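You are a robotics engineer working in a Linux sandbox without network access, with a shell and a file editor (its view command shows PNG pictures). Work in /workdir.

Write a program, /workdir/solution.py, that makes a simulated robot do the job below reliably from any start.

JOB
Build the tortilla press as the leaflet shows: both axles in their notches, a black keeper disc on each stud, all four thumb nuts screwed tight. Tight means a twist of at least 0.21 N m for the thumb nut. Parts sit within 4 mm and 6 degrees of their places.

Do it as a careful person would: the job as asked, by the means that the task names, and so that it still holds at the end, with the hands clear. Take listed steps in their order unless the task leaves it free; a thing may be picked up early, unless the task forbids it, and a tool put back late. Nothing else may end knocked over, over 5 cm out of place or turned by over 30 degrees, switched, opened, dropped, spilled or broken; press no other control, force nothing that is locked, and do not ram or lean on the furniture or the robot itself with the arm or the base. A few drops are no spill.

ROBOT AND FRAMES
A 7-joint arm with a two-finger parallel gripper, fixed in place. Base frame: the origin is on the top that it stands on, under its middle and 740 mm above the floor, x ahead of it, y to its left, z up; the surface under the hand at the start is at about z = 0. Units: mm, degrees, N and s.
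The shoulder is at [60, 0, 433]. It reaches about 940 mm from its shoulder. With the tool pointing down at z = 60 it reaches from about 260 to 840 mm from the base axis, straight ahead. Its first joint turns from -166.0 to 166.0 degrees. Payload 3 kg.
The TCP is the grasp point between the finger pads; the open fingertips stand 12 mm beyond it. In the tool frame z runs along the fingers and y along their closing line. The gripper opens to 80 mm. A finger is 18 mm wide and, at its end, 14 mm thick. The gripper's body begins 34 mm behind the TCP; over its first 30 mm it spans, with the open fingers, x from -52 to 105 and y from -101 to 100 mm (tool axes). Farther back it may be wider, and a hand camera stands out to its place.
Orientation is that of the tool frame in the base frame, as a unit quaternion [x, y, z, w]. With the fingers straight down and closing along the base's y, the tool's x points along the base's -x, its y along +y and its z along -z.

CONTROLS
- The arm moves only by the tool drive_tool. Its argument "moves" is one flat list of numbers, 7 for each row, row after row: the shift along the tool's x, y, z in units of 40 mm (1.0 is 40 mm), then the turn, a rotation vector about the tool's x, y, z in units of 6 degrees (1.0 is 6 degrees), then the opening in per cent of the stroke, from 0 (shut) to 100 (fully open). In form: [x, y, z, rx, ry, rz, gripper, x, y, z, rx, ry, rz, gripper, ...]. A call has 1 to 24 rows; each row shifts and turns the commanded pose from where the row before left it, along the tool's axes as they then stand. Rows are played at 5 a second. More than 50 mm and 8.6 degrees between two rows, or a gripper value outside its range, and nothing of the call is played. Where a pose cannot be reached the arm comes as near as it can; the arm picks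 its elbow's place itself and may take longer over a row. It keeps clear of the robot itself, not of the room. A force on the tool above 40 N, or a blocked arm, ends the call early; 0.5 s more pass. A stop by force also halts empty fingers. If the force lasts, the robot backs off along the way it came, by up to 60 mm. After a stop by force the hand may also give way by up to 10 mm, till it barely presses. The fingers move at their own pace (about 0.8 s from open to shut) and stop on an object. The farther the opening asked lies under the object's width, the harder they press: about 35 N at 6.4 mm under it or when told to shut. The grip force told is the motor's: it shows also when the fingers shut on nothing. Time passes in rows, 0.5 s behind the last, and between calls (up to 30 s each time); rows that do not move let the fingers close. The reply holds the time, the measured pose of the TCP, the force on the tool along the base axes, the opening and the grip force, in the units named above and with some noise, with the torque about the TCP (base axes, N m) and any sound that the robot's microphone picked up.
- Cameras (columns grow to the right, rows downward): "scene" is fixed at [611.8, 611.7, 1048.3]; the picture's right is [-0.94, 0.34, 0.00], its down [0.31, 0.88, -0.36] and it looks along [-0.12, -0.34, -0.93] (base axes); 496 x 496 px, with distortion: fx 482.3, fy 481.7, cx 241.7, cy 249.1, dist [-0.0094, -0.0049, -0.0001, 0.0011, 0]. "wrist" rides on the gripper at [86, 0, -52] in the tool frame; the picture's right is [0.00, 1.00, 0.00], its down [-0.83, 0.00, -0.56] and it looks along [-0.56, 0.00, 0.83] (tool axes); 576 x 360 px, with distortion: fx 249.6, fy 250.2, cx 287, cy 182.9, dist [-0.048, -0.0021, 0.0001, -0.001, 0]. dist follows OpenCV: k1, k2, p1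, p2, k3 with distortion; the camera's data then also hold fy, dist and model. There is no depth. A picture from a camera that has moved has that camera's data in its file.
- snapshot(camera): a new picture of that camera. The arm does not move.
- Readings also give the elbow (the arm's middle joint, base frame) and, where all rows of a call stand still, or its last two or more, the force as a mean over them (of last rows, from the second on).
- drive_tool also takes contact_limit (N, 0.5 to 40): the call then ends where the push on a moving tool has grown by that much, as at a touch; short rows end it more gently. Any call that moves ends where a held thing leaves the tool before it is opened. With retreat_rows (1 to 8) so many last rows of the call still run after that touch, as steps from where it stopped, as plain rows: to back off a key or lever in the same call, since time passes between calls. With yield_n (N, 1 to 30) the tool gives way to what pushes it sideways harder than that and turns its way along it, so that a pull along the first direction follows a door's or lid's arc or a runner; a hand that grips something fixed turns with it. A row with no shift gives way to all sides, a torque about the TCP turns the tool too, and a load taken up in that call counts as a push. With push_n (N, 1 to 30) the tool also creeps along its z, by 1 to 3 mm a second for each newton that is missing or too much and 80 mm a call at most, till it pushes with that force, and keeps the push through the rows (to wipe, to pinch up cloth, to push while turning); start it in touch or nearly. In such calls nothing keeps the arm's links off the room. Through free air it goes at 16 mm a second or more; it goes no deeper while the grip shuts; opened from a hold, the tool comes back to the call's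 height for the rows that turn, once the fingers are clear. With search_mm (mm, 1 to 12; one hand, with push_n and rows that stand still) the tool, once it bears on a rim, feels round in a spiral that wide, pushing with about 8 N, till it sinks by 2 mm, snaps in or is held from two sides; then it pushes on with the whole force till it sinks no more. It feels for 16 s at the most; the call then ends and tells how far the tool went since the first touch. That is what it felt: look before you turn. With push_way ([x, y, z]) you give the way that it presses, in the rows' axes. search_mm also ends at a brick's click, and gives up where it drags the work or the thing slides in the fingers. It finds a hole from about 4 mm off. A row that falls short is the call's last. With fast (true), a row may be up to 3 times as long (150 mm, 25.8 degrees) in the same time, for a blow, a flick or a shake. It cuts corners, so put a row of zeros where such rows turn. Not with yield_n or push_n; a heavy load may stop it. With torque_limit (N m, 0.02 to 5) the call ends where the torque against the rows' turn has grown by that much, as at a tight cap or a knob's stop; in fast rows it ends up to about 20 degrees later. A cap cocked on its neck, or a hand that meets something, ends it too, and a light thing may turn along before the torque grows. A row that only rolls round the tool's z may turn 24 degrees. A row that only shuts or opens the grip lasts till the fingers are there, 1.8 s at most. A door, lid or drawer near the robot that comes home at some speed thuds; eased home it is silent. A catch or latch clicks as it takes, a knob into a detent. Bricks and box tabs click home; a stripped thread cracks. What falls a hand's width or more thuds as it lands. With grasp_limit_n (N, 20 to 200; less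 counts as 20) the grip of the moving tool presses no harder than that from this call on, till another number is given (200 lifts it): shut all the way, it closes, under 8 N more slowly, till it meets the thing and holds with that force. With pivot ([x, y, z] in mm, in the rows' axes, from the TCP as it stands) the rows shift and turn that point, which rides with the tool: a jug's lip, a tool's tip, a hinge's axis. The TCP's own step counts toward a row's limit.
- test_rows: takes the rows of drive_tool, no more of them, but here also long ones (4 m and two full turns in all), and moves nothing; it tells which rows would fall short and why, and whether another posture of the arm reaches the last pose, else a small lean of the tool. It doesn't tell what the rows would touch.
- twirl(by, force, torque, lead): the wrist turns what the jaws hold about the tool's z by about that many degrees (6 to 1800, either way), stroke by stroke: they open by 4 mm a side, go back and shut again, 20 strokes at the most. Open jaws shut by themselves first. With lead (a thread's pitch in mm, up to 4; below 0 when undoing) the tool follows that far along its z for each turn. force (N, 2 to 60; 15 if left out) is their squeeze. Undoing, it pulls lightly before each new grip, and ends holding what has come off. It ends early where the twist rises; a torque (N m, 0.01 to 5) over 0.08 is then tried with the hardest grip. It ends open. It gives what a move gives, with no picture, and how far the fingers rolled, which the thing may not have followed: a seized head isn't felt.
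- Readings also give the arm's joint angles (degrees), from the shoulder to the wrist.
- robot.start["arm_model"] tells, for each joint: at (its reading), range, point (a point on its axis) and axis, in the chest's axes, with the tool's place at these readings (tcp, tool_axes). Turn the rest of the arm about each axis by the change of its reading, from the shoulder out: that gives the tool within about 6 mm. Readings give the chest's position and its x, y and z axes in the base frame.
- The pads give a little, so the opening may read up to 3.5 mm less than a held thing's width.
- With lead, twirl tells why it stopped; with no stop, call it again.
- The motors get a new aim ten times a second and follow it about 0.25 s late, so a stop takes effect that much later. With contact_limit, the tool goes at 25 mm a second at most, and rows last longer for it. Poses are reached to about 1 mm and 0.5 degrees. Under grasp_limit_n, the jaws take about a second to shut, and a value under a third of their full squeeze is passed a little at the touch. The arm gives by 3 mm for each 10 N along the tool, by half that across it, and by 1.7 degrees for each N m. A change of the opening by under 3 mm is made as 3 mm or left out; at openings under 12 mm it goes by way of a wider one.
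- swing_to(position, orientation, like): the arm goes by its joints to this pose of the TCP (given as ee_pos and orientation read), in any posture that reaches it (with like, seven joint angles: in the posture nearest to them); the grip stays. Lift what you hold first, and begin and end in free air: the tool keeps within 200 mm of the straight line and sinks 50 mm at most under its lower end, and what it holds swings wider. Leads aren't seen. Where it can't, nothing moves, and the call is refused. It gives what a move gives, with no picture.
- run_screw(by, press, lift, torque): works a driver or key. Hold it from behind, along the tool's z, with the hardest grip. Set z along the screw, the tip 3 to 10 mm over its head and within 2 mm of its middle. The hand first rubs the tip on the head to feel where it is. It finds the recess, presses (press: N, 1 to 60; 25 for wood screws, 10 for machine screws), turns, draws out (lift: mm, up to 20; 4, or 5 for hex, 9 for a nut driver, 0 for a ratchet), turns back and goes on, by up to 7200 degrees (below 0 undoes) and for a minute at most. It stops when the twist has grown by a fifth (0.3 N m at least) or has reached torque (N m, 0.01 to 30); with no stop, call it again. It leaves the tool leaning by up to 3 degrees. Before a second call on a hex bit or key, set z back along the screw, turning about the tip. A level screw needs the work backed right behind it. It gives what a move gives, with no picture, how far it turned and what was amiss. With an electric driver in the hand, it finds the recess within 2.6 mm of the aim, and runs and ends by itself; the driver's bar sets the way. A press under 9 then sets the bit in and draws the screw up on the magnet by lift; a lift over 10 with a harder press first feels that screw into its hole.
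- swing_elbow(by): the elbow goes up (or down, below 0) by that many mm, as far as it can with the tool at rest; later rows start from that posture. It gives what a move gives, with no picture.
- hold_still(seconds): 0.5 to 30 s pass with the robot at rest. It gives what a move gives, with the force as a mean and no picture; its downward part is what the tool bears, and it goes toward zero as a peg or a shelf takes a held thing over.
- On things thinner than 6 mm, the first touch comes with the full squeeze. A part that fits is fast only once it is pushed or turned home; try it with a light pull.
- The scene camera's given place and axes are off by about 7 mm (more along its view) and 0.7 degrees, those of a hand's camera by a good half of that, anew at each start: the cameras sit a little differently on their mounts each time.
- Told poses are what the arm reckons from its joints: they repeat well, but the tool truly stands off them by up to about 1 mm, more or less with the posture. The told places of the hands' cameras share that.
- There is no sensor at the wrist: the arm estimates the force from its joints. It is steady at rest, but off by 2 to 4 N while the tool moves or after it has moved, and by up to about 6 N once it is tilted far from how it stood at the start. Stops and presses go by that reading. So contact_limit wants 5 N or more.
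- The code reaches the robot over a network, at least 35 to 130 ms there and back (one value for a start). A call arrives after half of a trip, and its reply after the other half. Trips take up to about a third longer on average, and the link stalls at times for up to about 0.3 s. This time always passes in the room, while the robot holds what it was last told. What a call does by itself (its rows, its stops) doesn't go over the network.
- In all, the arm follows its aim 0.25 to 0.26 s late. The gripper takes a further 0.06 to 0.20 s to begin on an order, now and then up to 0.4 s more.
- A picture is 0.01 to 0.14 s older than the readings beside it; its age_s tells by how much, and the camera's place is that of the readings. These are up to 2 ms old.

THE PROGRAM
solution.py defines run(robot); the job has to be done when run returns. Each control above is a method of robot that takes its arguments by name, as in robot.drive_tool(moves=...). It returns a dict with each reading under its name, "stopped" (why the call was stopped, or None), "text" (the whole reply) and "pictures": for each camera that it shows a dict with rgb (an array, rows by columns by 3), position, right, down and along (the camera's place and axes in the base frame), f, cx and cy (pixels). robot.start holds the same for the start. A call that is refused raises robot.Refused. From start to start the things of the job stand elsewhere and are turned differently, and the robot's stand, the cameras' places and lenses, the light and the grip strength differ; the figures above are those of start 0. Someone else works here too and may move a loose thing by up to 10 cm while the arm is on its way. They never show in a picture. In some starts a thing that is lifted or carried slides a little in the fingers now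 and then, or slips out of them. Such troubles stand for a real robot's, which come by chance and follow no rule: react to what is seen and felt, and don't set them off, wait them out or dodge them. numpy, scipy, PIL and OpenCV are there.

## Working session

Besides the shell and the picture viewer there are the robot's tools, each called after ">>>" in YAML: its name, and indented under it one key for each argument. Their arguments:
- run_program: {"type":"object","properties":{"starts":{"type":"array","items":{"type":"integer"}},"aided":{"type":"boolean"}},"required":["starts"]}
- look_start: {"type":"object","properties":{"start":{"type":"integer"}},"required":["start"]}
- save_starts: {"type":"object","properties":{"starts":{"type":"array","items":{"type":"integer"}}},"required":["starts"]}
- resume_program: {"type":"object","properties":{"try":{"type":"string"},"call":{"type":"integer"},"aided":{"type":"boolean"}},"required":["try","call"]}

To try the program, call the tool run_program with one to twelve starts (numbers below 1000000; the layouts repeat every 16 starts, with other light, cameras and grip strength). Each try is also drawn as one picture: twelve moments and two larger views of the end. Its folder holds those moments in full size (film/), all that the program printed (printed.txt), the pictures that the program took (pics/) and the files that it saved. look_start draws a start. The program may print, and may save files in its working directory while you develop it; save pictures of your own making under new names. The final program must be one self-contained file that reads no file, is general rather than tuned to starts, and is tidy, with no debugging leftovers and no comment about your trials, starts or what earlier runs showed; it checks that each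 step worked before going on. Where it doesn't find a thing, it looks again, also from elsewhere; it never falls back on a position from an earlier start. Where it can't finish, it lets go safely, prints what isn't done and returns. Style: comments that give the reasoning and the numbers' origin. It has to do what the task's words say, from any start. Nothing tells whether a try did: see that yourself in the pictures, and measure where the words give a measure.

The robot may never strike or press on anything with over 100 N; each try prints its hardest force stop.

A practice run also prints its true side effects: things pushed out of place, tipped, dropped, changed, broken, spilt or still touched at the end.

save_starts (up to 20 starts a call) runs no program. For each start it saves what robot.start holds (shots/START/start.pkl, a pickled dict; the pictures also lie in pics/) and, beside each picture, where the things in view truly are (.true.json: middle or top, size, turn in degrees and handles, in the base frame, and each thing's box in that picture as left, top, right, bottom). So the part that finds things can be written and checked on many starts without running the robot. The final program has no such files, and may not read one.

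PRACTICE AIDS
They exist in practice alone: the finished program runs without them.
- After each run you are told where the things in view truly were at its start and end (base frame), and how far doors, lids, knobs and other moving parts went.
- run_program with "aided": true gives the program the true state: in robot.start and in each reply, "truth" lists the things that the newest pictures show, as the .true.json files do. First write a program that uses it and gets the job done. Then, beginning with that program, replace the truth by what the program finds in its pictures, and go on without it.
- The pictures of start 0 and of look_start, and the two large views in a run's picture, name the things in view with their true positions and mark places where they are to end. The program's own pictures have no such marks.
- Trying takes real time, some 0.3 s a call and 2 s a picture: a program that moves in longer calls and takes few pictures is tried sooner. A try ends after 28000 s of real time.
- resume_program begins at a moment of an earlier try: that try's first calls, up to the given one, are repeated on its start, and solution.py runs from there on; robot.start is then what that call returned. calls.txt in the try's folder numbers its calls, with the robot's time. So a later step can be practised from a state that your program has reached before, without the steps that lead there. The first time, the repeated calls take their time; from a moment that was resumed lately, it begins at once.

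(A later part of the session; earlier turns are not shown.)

```bash
cd /workdir/dev; ls; wc -l p*.py; cat ed.py; cat final.py
```

```text
a1.py
a10.py
a11.py
a12.py
a13.py
a2.py
a3.py
a4.py
a5.py
a6.py
a7.py
a8.py
a9.py
b1.py
b2.py
b3.py
b4.py
b5.py
build.py
common.py
dbg.py
dims.pkl
dims.py
e1.py
e2.py
e3.py
e4.py
e5.py
e6.py
e7.py
e8.py
e9.py
ed.py
f1.py
f2.py
fake.py
final.py
final_031.py
g1.py
g2.py
g3.py
g4.py
g5.py
g6.py
grips_020_start16.pkl
grips_020_start19.pkl
grips_020_start20.pkl
grips_020_start22.pkl
grips_020_start23.pkl
grips_020_start24.pkl
grips_020_start25.pkl
grips_020_start26.pkl
grips_020_start27.pkl
grips_020_start28.pkl
grips_020_start29.pkl
grips_020_start30.pkl
grips_021_start34.pkl
grips_021_start39.pkl
grips_021_start42.pkl
grips_021_start43.pkl
grips_021_start44.pkl
grips_021_start45.pkl
grips_021_start47.pkl
h1.py
h2.py
h3.py
hook.py
k0.py
k1.py
k2.py
k3.py
k4.py
k5.py
lay.py
m1.py
n1.py
old_p5.txt
p1_shapes.py
p2_vision.py
p3_arm.py
p4_job.py
p5_pick.py
pp.py
r1.py
replay.py
s1.py
s2.py
s20.py
s21.py
s22.py
s23.py
s3.py
s4.py
s5.py
sheet.py
t1.py
t2.py
t3.py
t4.py
u1.py
u2.py
v0.py
v1.py
w1.py
w10.py
w11.py
w12.py
w2.py
w3.py
w4.py
w5.py
w6.py
w7.py
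w8.py
w9.py
x1.py
x2.py
x3.py
x4.py
x5.py
x6.py
x7.py
x8.py
y1.py
y10.py
y11.py
y12.py
y2.py
y3.py
y4.py
y5.py
y6.py
y7.py
y8.py
y9.py
z1.py
z2.py
z3.py
z4.py
z5.py
z6.py
z7.py
   371 p1_shapes.py
   430 p2_vision.py
   367 p3_arm.py
   462 p4_job.py
   649 p5_pick.py
     8 pp.py
  2287 total
def sub(f,a,b,n=1):
    s=open(f).read(); assert s.count(a)==n,(f,a[:60],s.count(a)); open(f,'w').write(s.replace(a,b))
def between(f,a,b,new):
    s=open(f).read(); assert s.count(a)==1,(a,s.count(a)); i=s.index(a); j=s.index(b,i+len(a)); open(f,'w').write(s[:i]+new+s[j:])
import glob,re,sys
src=''.join(open(f).read() for f in sorted(glob.glob('/workdir/dev/p[0-9]_*.py')))
src=''.join(l for l in src.splitlines(True) if not l.rstrip().endswith('#D'))
src=src.rstrip('\n')+'''


def run(robot):
    job = Job(robot)
    for step in (job.build, job.withdraw):
        try:
            step()
        except (Trouble, robot.Refused) as trouble:
            print("Stopped:", trouble)
    undone = [place.name for place in job.places if not place.done]
    print(f"Not done: {', '.join(undone)}." if undone else "The press is built and its nuts are tight.")
'''
open(sys.argv[1] if len(sys.argv)>1 else '/workdir/solution.py','w').write(src)
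compile(src,'s','exec')
```

```bash
cd /workdir/dev; cat p3_arm.py
```

```text
# ------------------------------------------------------------------------------ reach and room

SHOULDER = np.array([60., 0., 433.])
FINGERTIP = 12.   # beyond the TCP
SAFE_Z = 340.     # the fingers pass over the leaflet, the tallest thing here
STEEP = -.45      # the tool's z has to point down more than this, 63 degrees from the vertical
LOOSE_TOP = 75.   # no loose part stands higher, so a way above this is safe from those that were moved


def polar(position):
    """Distance and direction of a place from the first joint's axis."""
    x, y = position[:2] - SHOULDER[:2]
    return np.hypot(x, y), np.degrees(np.arctan2(y, x))


def roll_of(tool):
    """The tool's heading against the arm's. The last joint allows about -119 to 209 degrees."""
    upright = twist(np.r_[0, 0, 0, -lean_of(tool)]) @ tool
    return wrap(yaw_of(upright) - polar(tool[:3, 3])[1] - 45) + 45


def lean_of(tool):
    """The rotation vector that takes straight down to the tool's z."""
    axis = np.cross([0, 0, -1.], tool[:3, 2])
    return axis / (norm(axis) + 1e-12) * tilt_of(tool)


def tool_at(radius, direction, z, roll, *lean):
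    turned = twist([0, 0, 0, *(lean or (0, 0, 0))]) @ flat(yaw=direction + roll) @ DOWN
    return pose_of(np.r_[SHOULDER[:2], z] + radius * heading(direction), turned[:3, :3])


def coordinates(tool):
    """The reverse of tool_at()."""
    return np.array([*polar(tool[:3, 3]), tool[2, 3], roll_of(tool), *lean_of(tool)])


class Kinematics:
    def __init__(self, start):
        model, chest = start["arm_model"], np.array(start["chest position"])
        self.at, self.range = np.array(model["at"]), np.array(model["range"])
        self.point, self.axis = np.array(model["point"]) + chest, np.array(model["axis"])
        self.axis /= norm(self.axis, axis=1)[:, None]
        axes = Rotation.from_matrix(np.transpose(model["tool_axes"])).as_matrix()
        self.tool = pose_of(model["tcp"] + chest, axes)

    def forward(self, joints):
        """The tool's pose, and a point on and the direction of each joint's axis."""
        turns = Rotation.from_rotvec(self.axis * np.radians(joints - self.at)[:, None]).as_matrix()
        T, points, axes = np.eye(4), [], []
        for point, axis, turn in zip(self.point, self.axis, turns):
            points.append(apply(T, point))
            axes.append(T[:3, :3] @ axis)
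            T = T @ pose_of(point - turn @ point, turn)
        return T @ self.tool, np.array(points), np.array(axes)

    def solve(self, tool):
        """Joint angles for a pose, with the elbow up and room left at every joint; else None."""
        radius, direction = polar(tool[:3, 3])
        joints = np.array([direction, radius / 9 - 10, 0, np.clip(215 - radius / 5, 60, 160), 0, 25, -roll_of(tool)])
        free = np.array([0, 1, 3, 4, 5, 6])  # the third joint stays at zero, which keeps the elbow up
        for _ in range(25):
            T, points, axes = self.forward(joints)
            turn = Rotation.from_matrix(tool[:3, :3] @ T[:3, :3].T).as_rotvec()
            miss = np.r_[tool[:3, 3] - T[:3, 3], 300 * turn]
            if norm(miss) < .3:
                inside = (joints > self.range[:, 0] + [3, 3, 3, 32, 3, 5, 10]).all()
                return joints if inside and (joints < self.range[:, 1] - [3, 3, 3, 1, 3, 5, 10]).all() else None
            J = np.vstack([np.cross(axes, T[:3, 3] - points).T, 300 * axes.T])[:, free]
            step = np.linalg.solve(J.T @ J + 30 * np.eye(6), J.T @ miss)
            joints[free] += np.degrees(step) / max(1, abs(step).max() / .4)
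        return None


def hand_boxes(gap):
    """The hand in the tool frame: the robot's description, with the body's taper as measured by touch."""
    s = Shape()
    for side in (-1, 1):
        s.box(-9, 9, side * gap / 2, side * (gap / 2 + 14), -8, FINGERTIP)
        s.box(-10.5, 10.5, side * (gap / 2 + 8), side * (gap / 2 + 26), -34, -8)
    s.box(-21, 21, -101, 101, -60, -34)    # the body, which grows thicker upward
    s.box(-24, 24, -103, 103, -90, -60)
    s.box(-32, 32, -104, 104, -105, -90)
    s.box(-52, -20, -20, 20, -85, -43)     # the block on its back
    for x0, x1, z in ((86, 105, -48), (76, 86, -53), (66, 76, -59), (20, 66, -68)):
        s.box(x0, x1, -18, 18, -100, z)    # the slanting camera and its bracket
    s.box(-52, 52, -104, 104, -145, -105)  # the wrist
    s.box(-52, 52, -52, 52, -260, -145)
    return s.boxes


class Body:
    """The hand at one opening, with what it carries, for telling how near it comes to things."""

    # The leaflet's and the stand's models are the least exact.
    MARGIN = {"leaflet": 3., "stand": 4.}

    def __init__(self, gap, load=None, grip=None):
        self.boxes = hand_boxes(gap)
        self.points = box_edges(self.boxes)
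        self.hull = self.points[self.points[:, 2] <= -34]   # all but the fingers has to stay off the table
        self.load = None if load is None else (load.shape.boxes, grip)
        if load is not None:
            carried = apply(grip, box_edges(load.shape.boxes))
            self.points, self.hull = np.r_[self.points, carried], np.r_[self.hull, carried]

    def clearance(self, tool, things, enough=30.):
        """Two boxes are nearest at an edge of one or a corner of the other, so both are tried."""
        points, back = apply(tool, self.points), inv(tool)
        low, high = points.min(0) - enough, points.max(0) + enough
        least = min(enough, apply(tool, self.hull)[:, 2].min() - TRAY_FLOOR)
        for thing in things:
            corners = thing.corners().reshape(-1, 3)
            a, b = corners.min(0), corners.max(0)
            if (a > high).any() or (b < low).any():
                continue
            corners = apply(back, corners)
            gaps = [box_distance(corners, self.boxes)]
            if self.load:
                gaps.append(box_distance(apply(inv(self.load[1]), corners), self.load[0]))
            near = points[((points > a - enough) & (points < b + enough)).all(1)]
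            if len(near):
                gaps.append(thing.distance(near))
            least = min(least, np.concatenate(gaps).min() - self.MARGIN.get(thing.kind, 0))
        return least


@functools.lru_cache(None)
def body_at(gap):
    return Body(gap)


# -------------------------------------------------------------------------------------- the arm

class Trouble(Exception):
    """A step went wrong; the text says how."""


class Boxed(Trouble):
    """The hand is boxed in."""


class Moved(Trouble):
    """A part is not where it should be; `where` is the place to start looking."""

    def __init__(self, text, where):
        super().__init__(text)
        self.where = where


class Fell(Moved):
    """The same for a part that may have tipped over."""


class Arm:
    def __init__(self, robot):
        self.robot, self.kinematics = robot, Kinematics(robot.start)
        self.mount = np.zeros(6)
        self.biases = [View(robot.start["pictures"]["wrist"]).tool[:3, 3] - robot.start["ee_pos"]]
        self.note(robot.start)
        self.opening = self.gap
        self.held = None   # the thing in the fingers
        self.grip = None   # and its pose in the tool frame
        self.squared = None   # that pose as it was planned
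        self.drops = 0

    def note(self, reply):
        self.pose = pose_of(reply["ee_pos"] + np.median(self.biases, 0),
                            Rotation.from_quat(reply["orientation"]).as_matrix())
        self.gap, self.reply = reply["finger_gap"], reply
        return reply["stopped"]

    def look(self):
        """A wrist picture. Its camera's place tells the tool's pose more finely than the readings do."""
        view = View(self.robot.snapshot(camera="wrist")["pictures"]["wrist"], self.mount, self.gap)
        self.biases.append(view.tool[:3, 3] - self.reply["ee_pos"])
        self.pose = view.tool
        if self.held:
            self.held.pose = self.pose @ self.grip
        return view

    def body(self):
        return Body(self.gap if self.held else self.opening, self.held, self.grip)

    def downward(self):
        """Straight down, in the tool's axes."""
        return (-self.pose[2, :3]).tolist()

    def rows(self, poses, start):
        steps = [untwist(inv(a) @ b) / [40, 40, 40, 6, 6, 6] for a, b in zip([start] + poses, poses)]
        return [float(x) for step in steps for x in (*step, min(100, self.opening / .8))]

    def play(self, poses, **options):
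        """Drive through the poses, a row each. Returns why the arm stopped early, or None."""
        start = self.pose
        for first in range(0, len(poses), 24):
            part = poses[first:first + 24]
            stopped = self.note(self.robot.drive_tool(moves=self.rows(part, start), **options))
            if stopped: print('  stop', stopped[:100], self.gap) if 'grew' not in stopped and 'sank' not in stopped else 0  #D
            if stopped and "left the tool" in stopped:   # give the fingers time to shut on nothing
                self.note(self.robot.hold_still(seconds=.6))
            if self.held and self.gap < 8:
                thing, self.held, self.drops = self.held, None, self.drops + 1
                way = np.array([start] + part)   # the arm notices some two rows late
                row = max(0, norm(way[:, :3, 3] - self.pose[:3, 3], axis=1).argmin() - 2)
                where = apply(way[row] @ self.grip, middle_of(thing.shape))
                raise Fell(f"the {thing.kind} slipped out of the fingers", where)
            if stopped:
                return stopped
            start = part[-1]
        return None

    def line(self, goal, step=30., rest=0, **options):
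        way = untwist(inv(self.pose) @ goal)
        count = int(max(norm(way[:3]) / step, norm(way[3:]) / 6)) + 1
        return self.play([self.pose @ twist(way * (k + 1) / count) for k in range(count)] + [goal] * rest, **options)

    def settle(self, goal, points=np.zeros((1, 3)), within=.4):
        """Friction leaves the arm up to 1 mm off; nudge it till these tool points are nearer than that."""
        for _ in range(5):
            miss = apply(self.pose, points) - apply(goal, points)
            if norm(miss[:, :2], axis=1).max() < within and abs(miss[:, 2]).max() < 2 * within:
                break
            stopped = self.line(self.pose @ twist(.7 * untwist(inv(self.pose) @ goal)), 4, contact_limit=12)
            if stopped:
                return stopped
        return None

    def fingers(self, opening, **options):
        self.opening = opening
        self.note(self.robot.drive_tool(moves=self.rows([self.pose] * 2, self.pose), **options))

    def reaches(self, tool, things=()):
        """Whether the joints allow the pose, with the wrist and the forearm clear of tall things."""
        joints = self.kinematics.solve(tool) if tool[2, 2] < STEEP and -105 <= roll_of(tool) <= 195 else None
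        if joints is None:
            return False
        elbow, wrist = self.kinematics.forward(joints)[1][[3, 4]]
        forearm = np.linspace(wrist, elbow, 6)
        return all(thing.distance(forearm).min() > 90 for thing in things if thing.kind in ("leaflet", "base"))

    def within_reach(self, tool):
        """The pose, shifted toward the middle of the arm's range as far as it has to be."""
        radius, direction = polar(tool[:3, 3])
        for shift in np.arange(0, 400, 12):
            moved = flat(*np.sign(520 - radius) * shift * heading(direction)) @ tool
            joints = self.kinematics.solve(moved)
            if joints is not None and joints[3] < 170:   # folded further, the arm may swing its elbow round
                return moved
        return tool

    def sweep(self, a, b, step=36):
        """Poses from a to b round the robot, so that the last joint never has to pass its stop."""
        ends = np.array([coordinates(a), coordinates(b)])
        change = ends[1] - ends[0]
        length = norm([change[0], np.radians(change[1]) * ends[:, 0].max(), change[2]])
        turn = norm([change[1] + change[3], *change[4:]])
        count = int(max(length / step, turn / 7)) + 1
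        return [tool_at(*v) for v in np.linspace(*ends, count + 1)[1:]]

    def shaft(self, end, height, body, things, wanted):
        """Poses from an end of a way up to the height, with a step aside first if something overhangs."""
        wanted = min(wanted, body.clearance(end, things) - 1)
        asides = [np.zeros(3)] + [d * heading(a) for d in (30, 60, 90) for a in range(0, 360, 45)]
        for aside in asides:
            beside = flat(*aside) @ end
            top = self.within_reach(raised(beside, height - end[2, 3]))
            poses = [end] + (self.sweep(end, beside, 15) if aside.any() else []) + self.sweep(beside, top)
            fine = self.sweep(end, beside, 10) + self.sweep(beside, top, 15)
            if all(body.clearance(T, things) >= wanted for T in fine) and all(self.reaches(T) for T in poses[1:]):
                return poses
        return None

    def route(self, goal, things):
        """The lowest way up, across and down that keeps well clear of everything."""
        body, lowest = self.body(), max(self.pose[2, 3], goal[2, 3])
        if norm((goal - self.pose)[:2, 3]) > 30:
            lowest = max(lowest, *(T[2, 3] + LOOSE_TOP - apply(T, body.points)[:, 2].min() for T in (self.pose, goal)))
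        for wanted in (25, 12, 4):
            for height in np.r_[lowest, np.arange(lowest + 20, 420, 25)]:
                rise, fall = (self.shaft(end, height, body, things, wanted) for end in (self.pose, goal))
                if not rise or not fall:
                    break
                across = self.sweep(rise[-1], fall[-1])
                if (all(body.clearance(T, things) >= wanted for T in across)
                        and all(self.reaches(T, things) for T in across)):
                    return rise[1:] + across + fall[-2::-1] + [goal]
        return self.winding_route(goal, body, things)

    def winding_route(self, goal, body, things):
        """Where no plain way is clear, two trees of short steps grow from the ends till they meet."""
        scale = np.array([1, 8, 1, 2, 3, 3, 3])   # about the mm by which the hand's rim moves for each unit
        ends = np.array([coordinates(self.pose), coordinates(goal)])
        tight = np.array([body.clearance(T, things) for T in (self.pose, goal)]) - 1
        low, high = ends.min(0) - [60, 12, 0, 40, 20, 20, 0], ends.max(0) + [120, 12, 0, 40, 20, 20, 0]
        low[2], high[2] = high[2], max(high[2], SAFE_Z + 80)

        def free(v):   # more room is asked for, the farther from the ends
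            away, tool = norm((v - ends) * scale, axis=1), tool_at(*v)
            return (body.clearance(tool, things) >= min(12, *(tight + away / 12))
                    and (away.min() < 30 or self.reaches(tool, things)))

        def steps(a, b):
            return list(np.linspace(a, b, int(norm((b - a) * scale) / 14) + 2)[1:])

        def grow(tree, target):
            """A tree is a list of ways from its root. Returns the way that gets nearest the target."""
            way = tree[norm((np.array([way[-1] for way in tree]) - target) * scale, axis=1).argmin()]
            for v in itertools.takewhile(free, steps(way[-1], target)):
                way = way + [v]
                tree.append(way)
            return way

        trees, random = [[[end]] for end in ends], np.random.default_rng(0)
        for k in range(400):
            first = grow(trees[k % 2], random.uniform(low, high))
            second = grow(trees[1 - k % 2], first[-1])
            if np.allclose(first[-1], second[-1]):
                way = second + first[-2::-1] if k % 2 else first + second[-2::-1]
                for i in list(range(1, len(way) - 1)) * 2:   # the arm would cut sharp corners anyhow
                    if free((way[i - 1] + way[i + 1]) / 2):
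                        way[i] = (way[i - 1] + way[i + 1]) / 2
                print('  winding', k, len(way))  #D
                return [tool_at(*v) for v in way[1:]] + [goal]
        raise Boxed("there is no clear way for the arm")

    def tangled(self):
        """The arm's own choice of posture drifts: the elbow sinks aside, or the bent wrist rolls toward its stop."""
        elbow, roll, bend = np.abs(self.reply["joint angles"])[[2, 4, 5]]
        return elbow > (70 if self.held else 35) or roll > 100 and bend > 20

    def untangle(self, things):
        """Bring the arm back into its plain posture. The way of a swing is not known, so it is made high up."""
        for _ in range(12):   # with a joint at its stop, each call gains only a little height
            top = self.within_reach(raised(self.pose, max(0, SAFE_Z + 40 - self.pose[2, 3])))
            if self.play(self.route(top, things)) or self.pose[2, 3] > SAFE_Z:
                break
        joints = np.array(self.reply["joint angles"])
        if abs(joints[4]) > 90 and self.pose[2, 3] > SAFE_Z:   # bend the wrist the right way, then roll it back
            bent = np.r_[joints[:5], max(joints[5], 30), joints[6]]
            unrolled = np.r_[joints[:4], 0, bent[5], np.clip(joints[4] + joints[6], -190, 100)]
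            postures = np.r_[np.linspace(joints, bent, 24), np.linspace(bent, unrolled, 48)]
            way = [self.kinematics.forward(posture)[0] for posture in postures]
            self.play([raised(T, max(0, self.pose[2, 3] - T[2, 3])) for T in way])
            print('  led round', np.round(self.reply['joint angles']).tolist())  #D
        joints = self.kinematics.solve(self.pose)
        if joints is not None and self.pose[2, 3] > SAFE_Z:
            with contextlib.suppress(self.robot.Refused):   # nothing has moved then
                self.note(self.robot.swing_to(position=self.pose[:3, 3].tolist(), like=joints.tolist(),
                                              orientation=Rotation.from_matrix(self.pose[:3, :3]).as_quat().tolist()))
            print('  untangled', np.round(self.reply['joint angles']).tolist())  #D

    def travel(self, goal, things):
        for attempt in range(3):
            if attempt == 2 or self.tangled():
                self.untangle(things)
            try:
                stopped = self.play(self.route(goal, things))
            except Boxed:   # by the models the hand touches something already, so no way counts as clear
                stopped = self.line(self.within_reach(raised(self.pose, 40)), 6, contact_limit=15)
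            miss = untwist(inv(self.pose) @ goal)
            if norm(miss[:3]) < 5 and norm(miss[3:]) < 2:
                return
            if stopped and "force" in stopped:
                break
        raise Trouble(f"the arm did not get there ({stopped})")
```

```bash
cd /workdir/dev; cat p5_pick.py | head -330
```

```text
    # ---- choosing a grasp

    def goal_cost(self, goal, width, entry):
        """What speaks against letting go of a part with the tool at this pose; infinite if it can't be."""
        things = self.things()
        if not all(self.arm.reaches(T, things) for T in (goal, raised(goal, entry + 25))):
            return np.inf
        body = body_at(round(width + 6))
        tips = apply(goal, body.points[body.points[:, 2] > 0])
        clearance = body.clearance(goal, things) if (tips[:, 2] > self.floor(tips) - 2).all() else -1
        return np.inf if clearance < 0 else crowding(clearance) / 2 + abs(roll_of(goal) - 45) / 100 + leaning(goal)

    def room_for(self, thing, grasp, opening):
        """The clearance with which the open fingers come down for this grasp."""
        tool, others, body = thing.pose @ grasp.coming, self.things(thing), body_at(opening)
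        tips = apply(tool, body.points[body.points[:, 2] > 0])
        sunk = (self.floor(tips) - tips[:, 2]).max() + .2
        if sunk > 0:
            return -sunk
        clearance = body.clearance(tool, others)
        if clearance < -2:
            return clearance
        shut = body_at(round(grasp.span)).clearance(tool, self.trays)   # a thin rim fits between finger and part
        return min(clearance, shut, *(body.clearance(tool @ flat(z=-back), others) for back in (12, 30)))

    def pick_cost(self, thing, grasp):
        """The cost of this grasp as the part lies, and the opening to come with (or None)."""
        tool, others, best = thing.pose @ grasp.coming, self.things(thing), (np.inf, None)
        for play, cost in ((10, 0), (6, 4)) if tool[2, 2] < STEEP else ():
            clearance = self.room_for(thing, grasp, round(grasp.span + play))
            if clearance >= .5 and cost + crowding(clearance) < best[0]:
                best = cost + crowding(clearance), round(grasp.span + play)
            if not -2 < clearance < 8:   # a narrower opening would make no difference
                break
        if best[1] is None or not all(self.arm.reaches(T, others) for T in (tool, raised(tool, 25))):
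            return np.inf, None
        before = self.arm.within_reach(tool @ flat(z=-75))
        if not self.arm.reaches(before) or body_at(best[1]).clearance(before, others) < .5:
            return np.inf, None
        failures = sum(norm(untwist(inv(failed) @ tool)) < 12 for failed in self.failed)
        return best[0] + leaning(tool) + 15 * failures, best[1]

    def plan(self, thing, targets, entry=0, limit=np.inf, all_round=False):
        """The best way to take the thing to one of the target poses; None if all cost more than the limit."""
        best, goals, ups = None, {}, np.array([target[2, :3] for target in targets]).reshape(-1, 3)
        for grasp in ways_to_hold(thing.kind, all_round or bool(thing.witnesses)):
            if grasp.cost >= limit:
                break
            steep = ups @ grasp.pose[:3, 2] < STEEP
            cost, opening = self.pick_cost(thing, grasp) if steep.any() else (np.inf, None)
            for target in itertools.compress(targets, steep):
                least = cost + grasp.cost + awry(target)
                if least < limit:
                    key = ((target @ grasp.pose).round(1) + 0.).tobytes()
                    if key not in goals:
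                        goals[key] = self.goal_cost(target @ grasp.pose, grasp.width, entry)
                    if least + goals[key] < limit:
                        limit = least + goals[key]
                        best = Plan(limit, thing, grasp, opening, target)
        return best

    def plan_for(self, things, place):
        """The best way to bring any of the things to the place, or None."""
        best, targets = None, [self.base.pose @ pose for pose in place.poses]
        for thing in things:
            best = self.plan(thing, targets, place.entry, best.cost if best else np.inf) or best
        return best

    def without(self, *things):
        """A copy for planning ahead, from which these loose parts are gone."""
        later = copy.copy(self)
        later.loose = [other for other in self.loose if other not in things]
        return later

    def plan_aside(self, thing, limit=np.inf, moves=3):
        """The best way to put the thing down upright on a free spot, or None.

        The hand turns a part by 90 degrees at most. One that it can't right in one move is first
        laid on a side from which it can, and before that, if need be, brought out into the open.
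        """
        spots = self.free_spots(thing, uprights(thing))
        best = self.plan(thing, spots, limit=limit)
        if not best or thing.shape.drum and not thing.witnesses:
            best = self.plan(thing, spots, limit=best.cost if best else limit, all_round=True) or best
        for left in range(1, moves) if limit == np.inf else ():
            sides = [] if best else self.free_spots(thing, flanks(thing))
            for group in np.array_split(self.random.permutation(sides), 12) if sides else ():
                first = self.plan(thing, group)
                if first:
                    halfway = Thing(thing.kind, first.target)
                    halfway.witnesses = thing.witnesses
                    rest = self.without(thing).plan_aside(halfway, moves=left)
                    if rest and (not best or first.cost + rest.cost < best.cost):
                        best, first.cost = first, first.cost + rest.cost
                    if rest and left > 1:   # to compare such long plans would take too long
                        break
        return best

    def free_spots(self, thing, turns=FACES[:1]):
        """Poses at which a part may be set aside: the roomiest on the stretch of table that is known."""
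        bench, others, cell = self.bench(), self.things(thing), 8.
        x, y = np.meshgrid(*map(np.arange, bench.min(0), bench.max(0), (cell, cell)))
        spots = np.c_[x.ravel(), y.ravel(), np.zeros(x.size)]
        spots[:, 2] = self.floor(spots)
        gaps = np.array([other.distance(spots + [0, 0, 4]) for other in others]
                        + [[cv2.pointPolygonTest(bench, spot, True) for spot in spots[:, :2].tolist()]])
        # Low things need only leave room for the fingers, high ones for the hand's body as well.
        # A toppled part may call for a hand that leans far over.
        needs = np.array([100 if other.witnesses else 50 * (other.corners()[..., 2].max() > 40)
                          for other in others] + [0])
        gap, room = (a.min(0).reshape(x.shape).astype(np.float32) for a in (gaps, gaps - needs[:, None]))
        remote = np.maximum(abs(norm(spots[:, :2] - SHOULDER[:2], axis=1) - 500) - 170, 0)   # near a limit of reach
        poses = []
        for turn, yaw in itertools.product(turns, range(0, 360, 45)):
            turn = flat(yaw=yaw) @ turn @ pose_of(-middle_of(thing.shape))
            corners, foot = Thing(thing.kind, turn).corners().reshape(-1, 3), np.zeros((35, 35), np.uint8)
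            cv2.fillConvexPoly(foot, cv2.convexHull((corners[:, :2] / cell + 17).round().astype(np.int32)), 1)
            least_gap, least_room = (cv2.erode(a, foot, borderType=cv2.BORDER_CONSTANT, borderValue=0).ravel()
                                     for a in (gap, room))
            worth = np.where(least_gap > 8, np.minimum(least_room, 45) - remote / 2, -np.inf)
            for _ in range(3):
                if worth.max() > -np.inf:
                    spot = spots[worth.argmax()]
                    poses.append(flat(*spot) @ raised(turn, -corners[:, 2].min()))
                    worth[norm(spots - spot, axis=1) < 80] = -np.inf
        return poses

    # ---- taking a part

    def come_down(self, plan):
        """Look at the part from near by and bring the fingers down to it. Returns whether they got there."""
        arm, thing, grasp = self.arm, plan.thing, plan.grasp
        print('  plan %s cost %.1f open %d' % (thing.kind, plan.cost, plan.opening), untwist(grasp.pose @ inv(DOWN)).round().tolist(), untwist(inv(grasp.pose) @ grasp.coming)[3:].round().tolist(), 'tilt %.0f' % tilt_of(plan.tool()))  #D
        self.failed.append(plan.tool())   # until it has worked, so that a next try takes another grasp
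        arm.opening = plan.opening
        arm.travel(arm.within_reach(plan.tool() @ flat(z=-75)), self.things())
        views = [arm.look()]
        moved = (Fell if thing.witnesses else Moved)(f"the {thing.kind} is not where it was", thing.position)
        self.observe(views[0], thing.position)
        if thing not in self.loose or norm(thing.position - moved.where) > 8:
            self.phantoms += [moved.where] if thing.witnesses and thing not in self.loose else []
            raise moved
        if self.room_for(thing, grasp, plan.opening) < -1:   # the hand's model is that much on the safe side
            raise Trouble(f"from near by, the {thing.kind} calls for another grasp")
        depth = min(55, thing.corners()[..., 2].max() - plan.tool()[2, 3] + FINGERTIP + 8)
        arm.line(plan.tool() @ flat(z=-depth), 8, 1, contact_limit=12)
        views.append(arm.look())
        self.refit(thing, views)
        last = Thing(thing.kind, thing.pose)   # the earlier picture alone would vouch for a part that has gone since
        fit(last, views[1:], np.ones(6), self.things(thing), (2, 1.5))
        print('  take', thing.position.round(1).tolist(), round(yaw_of(thing.pose), 1), 'score %.2f last %.2f' % (thing.score, last.score), 'tilt %.1f' % tilt_of(thing.pose))  #D
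        if last.score < .35:
            self.loose.remove(thing)
            arm.line(arm.pose @ flat(z=-30))
            raise moved
        arm.settle(plan.tool() @ flat(z=-depth), within=.7)
        arm.line(plan.tool(), 3, 1, contact_limit=8)
        return untwist(inv(plan.tool()) @ arm.pose)[2] > -2.5

    def take(self, plan):
        arm, thing, grasp = self.arm, plan.thing, plan.grasp
        there = self.come_down(plan)
        if there:
            arm.fingers(0)
        print('  gap', arm.gap, arm.reply['gripper_force'], untwist(inv(plan.tool()) @ arm.pose).round(1).tolist())  #D
        # The pads give by up to 3.5 mm. A round part can't wedge, so a wider gap means that more is caught.
        if not there or not grasp.width - 4.5 < arm.gap < grasp.span + (.4 if thing.shape.drum else 2):
            arm.fingers(plan.opening)
            arm.line(plan.tool() @ flat(z=-55), 8)
            if arm.drops:   # it may lie otherwise than it seemed
                self.loose.remove(thing)
            raise Fell(f"the fingers did not get round the {thing.kind}", thing.position)
        self.failed.pop()
        self.loose.remove(thing)
        arm.held, arm.squared = thing, inv(grasp.pose)
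        arm.grip = inv(twist(untwist(inv(plan.tool()) @ arm.pose) * SLIDING)) @ arm.squared
        # Straight up, till it is off the stud or out from between what it lay against.
        body, things = arm.body(), self.things()
        lift = next((h for h in range(25, 100, 5) if body.clearance(raised(arm.pose, h), things) > 2), 100)
        above = raised(arm.pose, lift)
        arm.line(arm.within_reach(above) if lift > 25 else above, 6, 1, contact_limit=25)
        self.bring_in()

    def bring_in(self):
        """Beyond the trays the table may end at once, so what could roll off there is brought in before it goes up."""
        arm, bench, things = self.arm, self.bench(), self.things()
        here, body = arm.pose[:2, 3], arm.body()

        def depth(spot):
            return cv2.pointPolygonTest(bench, spot.tolist(), True)

        def free(tool):
            return body.clearance(tool, things) > 12 and arm.reaches(tool, things)

        if arm.held.shape.drum and depth(here) < 0:
            inward = max((heading(a) for a in range(0, 360, 15)), key=lambda way: depth(here + 10 * way[:2]))
            arm.play(list(itertools.takewhile(free, (flat(*d * inward) @ arm.pose for d in range(20, 101, 20)))))

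    def draw_near(self, plate):
        """Far out, the hand comes at the bar too slanted to pinch it; but it can hook it and draw the plate nearer."""
        arm, others, inward = self.arm, self.things(plate), -heading(polar(plate.position)[1])
        way = inward + plate.pose[:3, 0] * np.sign(plate.pose[:3, 0] @ inward) * [1, 1, 0]
        way, points, free = way / norm(way), apply(plate.pose, box_edges(plate.shape.boxes) + [0, 0, 1]), 0
        while free < 70 and all(other.distance(points + (free + 2) * way).min() > 2 for other in others):
            free += 2
        if free < 15 or polar(plate.position)[0] < 700:
            return False
        plans = [Plan(hook.cost + self.pick_cost(plate, hook)[0], plate, hook, HOOK_GAP) for hook in hooks()]
        plan = min(plans, key=lambda plan: plan.cost)
        if plan.cost == np.inf:
            return False
        if self.come_down(plan):
            start = arm.pose
            arm.line(flat(*(free + 2) * way) @ start, 4, 1, contact_limit=15)
            plate.pose = flat(*((arm.pose - start)[:3, 3] @ way - 3) * way) @ plate.pose
            self.failed.pop()
        arm.line(flat(*-2 * way) @ arm.pose @ flat(z=-30), 8)
        return True

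    def slide_out(self, thing):
        """Press the shut fingers on a disc or nut that is hemmed in, and draw it to where they get round it."""
        arm, others, later = self.arm, self.things(thing), self.without(thing)
        spots, props = self.free_spots(thing), [self.base] + self.built()
        points = apply(thing.pose, inside_of(thing.shape, 200))
        presses = sorted((Plan(press.cost + self.pick_cost(thing, press)[0], thing, press, 0)
                          for press in pressings(thing.shape.drum[1])), key=lambda plan: plan.cost)
        presses = [plan for plan in presses if plan.cost < np.inf]
        for limit, length, angle in itertools.product((12, AWKWARD), range(10, 80, 10), range(0, 360, 15)):
            way = [flat(*d * heading(angle)) for d in np.linspace(0, length, length // 5 + 1)]
            moved = [Thing(thing.kind, step @ thing.pose) for step in way]
            foot = moved[-1].position + [8 * heading(a) for a in range(0, 360, 90)]
            if (not presses or (abs(self.floor(foot, props) - thing.position[2]) > 2.5).any()
                    or any(other.distance(apply(step, points)).min() < 0 for step in way[1:] for other in others)
                    or not later.plan(moved[-1], spots, limit=limit)):
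                continue
            for plan in presses:
                if all(later.room_for(there, plan.grasp, 0) > 1 for there in moved[::-1]):
                    print('  slide', thing.kind, length, angle, '%.1f' % plan.cost)  #D
                    if self.come_down(plan):
                        arm.play([arm.pose] * 3, push_n=10, push_way=arm.downward())
                        arm.line(way[-1] @ arm.pose, 2, push_n=10, push_way=arm.downward())
                    arm.line(arm.pose @ flat(z=-30), 8)
                    self.look_over(thing, moved[-1])
                    return True
        return False

    def measure_grip(self, view):
        """Fit the held part. Flat pads leave it free only to slide on them and to turn about their axis."""
        arm, thing = self.arm, self.arm.held
        square, wedged = np.array([5, .5, 5, 1, 8, 1]), np.array([5, 2, 5, 5, 5, 5])
        near, wide = (4, 3, 2, 1.5, 1.5), (16, 12, 8, 6, 4, 3, 2, 1.5, 1.5)
        expected = twist(untwist(arm.grip @ inv(arm.squared)) * SLIDING) @ arm.squared
        tries = [(expected, square, near), (arm.grip, square, near), (expected, square, wide)]
        tries += [(twist([x, 0, z, 0, turn, 0]) @ expected, square, wide)
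                  for turn in (0, 8, -8, 16, -16, 25, -25, 35, -35) for x, z in ((0, 2), (0, 5), (6, 0), (-6, 0))]
        tries += [(twist([0, 0, 0, a, 0, b]) @ expected, wedged, wide) for a in (0, 6, -6) for b in (0, 6, -6)]
        best = -np.inf
        for k, (grip, spread, reaches) in enumerate(tries):
            rival = Thing(thing.kind, arm.pose @ grip)
            fit(rival, [view], spread, (), reaches, frame=inv(grip))
            # A part turned far round can show much the same outline, so such a fit has to be far better.
            turned = norm(untwist(inv(arm.pose @ arm.grip) @ rival.pose)[3:])
            merit = rival.score - .012 * max(0, turned - 3) - .1 * (spread is wedged)
            if merit > best + .03:
                best, thing.pose, thing.score = merit, rival.pose, rival.score
            if k > 1 and best > .62:
                break
        print('  grip', untwist(inv(arm.pose) @ thing.pose @ inv(arm.grip)).round(1).tolist(), '%.2f' % thing.score, k, arm.gap)  #D
        if best < .42:
            return False
        arm.grip = inv(arm.pose) @ thing.pose
        if thing.kind == "lever":   # its far end is hidden; the pads tell its heading better than its near end does
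            arm.grip = twist(untwist(arm.grip @ inv(arm.squared)) * SLIDING) @ arm.squared
        return True

    # ---- setting it down

    def lower(self, goal, entry):
        """Go straight down till the part bears, slowly where it may meet something. Returns its height."""
        arm = self.arm
        height = arm.pose[2, 3] - goal[2, 3]
        start = raised(arm.pose, -height)
        heights = [height]
        while heights[-1] > -3:
            heights.append(heights[-1] - (3 if 9 < heights[-1] < entry - 5 else .8))
        arm.play([raised(start, h) for h in heights[1:]], contact_limit=6)
        print('  lowered', untwist(inv(goal) @ arm.pose).round(1).tolist(), 'h %.1f' % (arm.pose[2, 3] - goal[2, 3]), arm.reply['force'])  #D
        return arm.pose[2, 3] - goal[2, 3]

    def let_go(self):
        arm, thing = self.arm, self.arm.held
        thing.pose, arm.held = arm.pose @ arm.grip, None
        arm.fingers(min(80, arm.gap + 8))
        arm.line(arm.pose @ flat(z=-25), 8)
        return thing

    def set_aside(self, target=None):
        """Put the held part down at the target, else where there is most room; it is a loose part again."""
        arm = self.arm
        self.measure_grip(arm.look())

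        def cost(spot):
            return self.goal_cost(spot @ inv(arm.grip), arm.gap + 2, 0) + awry(spot)

        if target is None or cost(target) == np.inf:
            target = min(self.free_spots(arm.held, uprights(arm.held) + flanks(arm.held)), key=cost, default=None)
        if target is None:
            raise Trouble(f"there is no room to put the {arm.held.kind} down")
        arm.travel(raised(target @ inv(arm.grip), 40), self.things())
        self.measure_grip(arm.look())   # it may have turned in the fingers as the hand turned
        goal = target @ inv(arm.grip)
        goal = goal if norm(untwist(inv(goal) @ arm.pose)[3:]) < 10 else raised(arm.pose, -40)
        if not arm.line(raised(goal, 8), 4, contact_limit=8):
            self.lower(goal, 0)
        thing = self.let_go()
        self.loose.append(thing)
        if thing.witnesses:
            self.look_over(thing, thing)

    def look_over(self, thing, expected):
        """See how a loose part has settled."""
        self.arm.opening = 60   # the fingers hide less when they are apart
        views = self.views_round(expected.position)
        self.loose.remove(thing)
        self.hunt(views, expected.position, [expected])

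    def shift(self, plan):
        self.take(plan)
        self.set_aside(plan.target)
```

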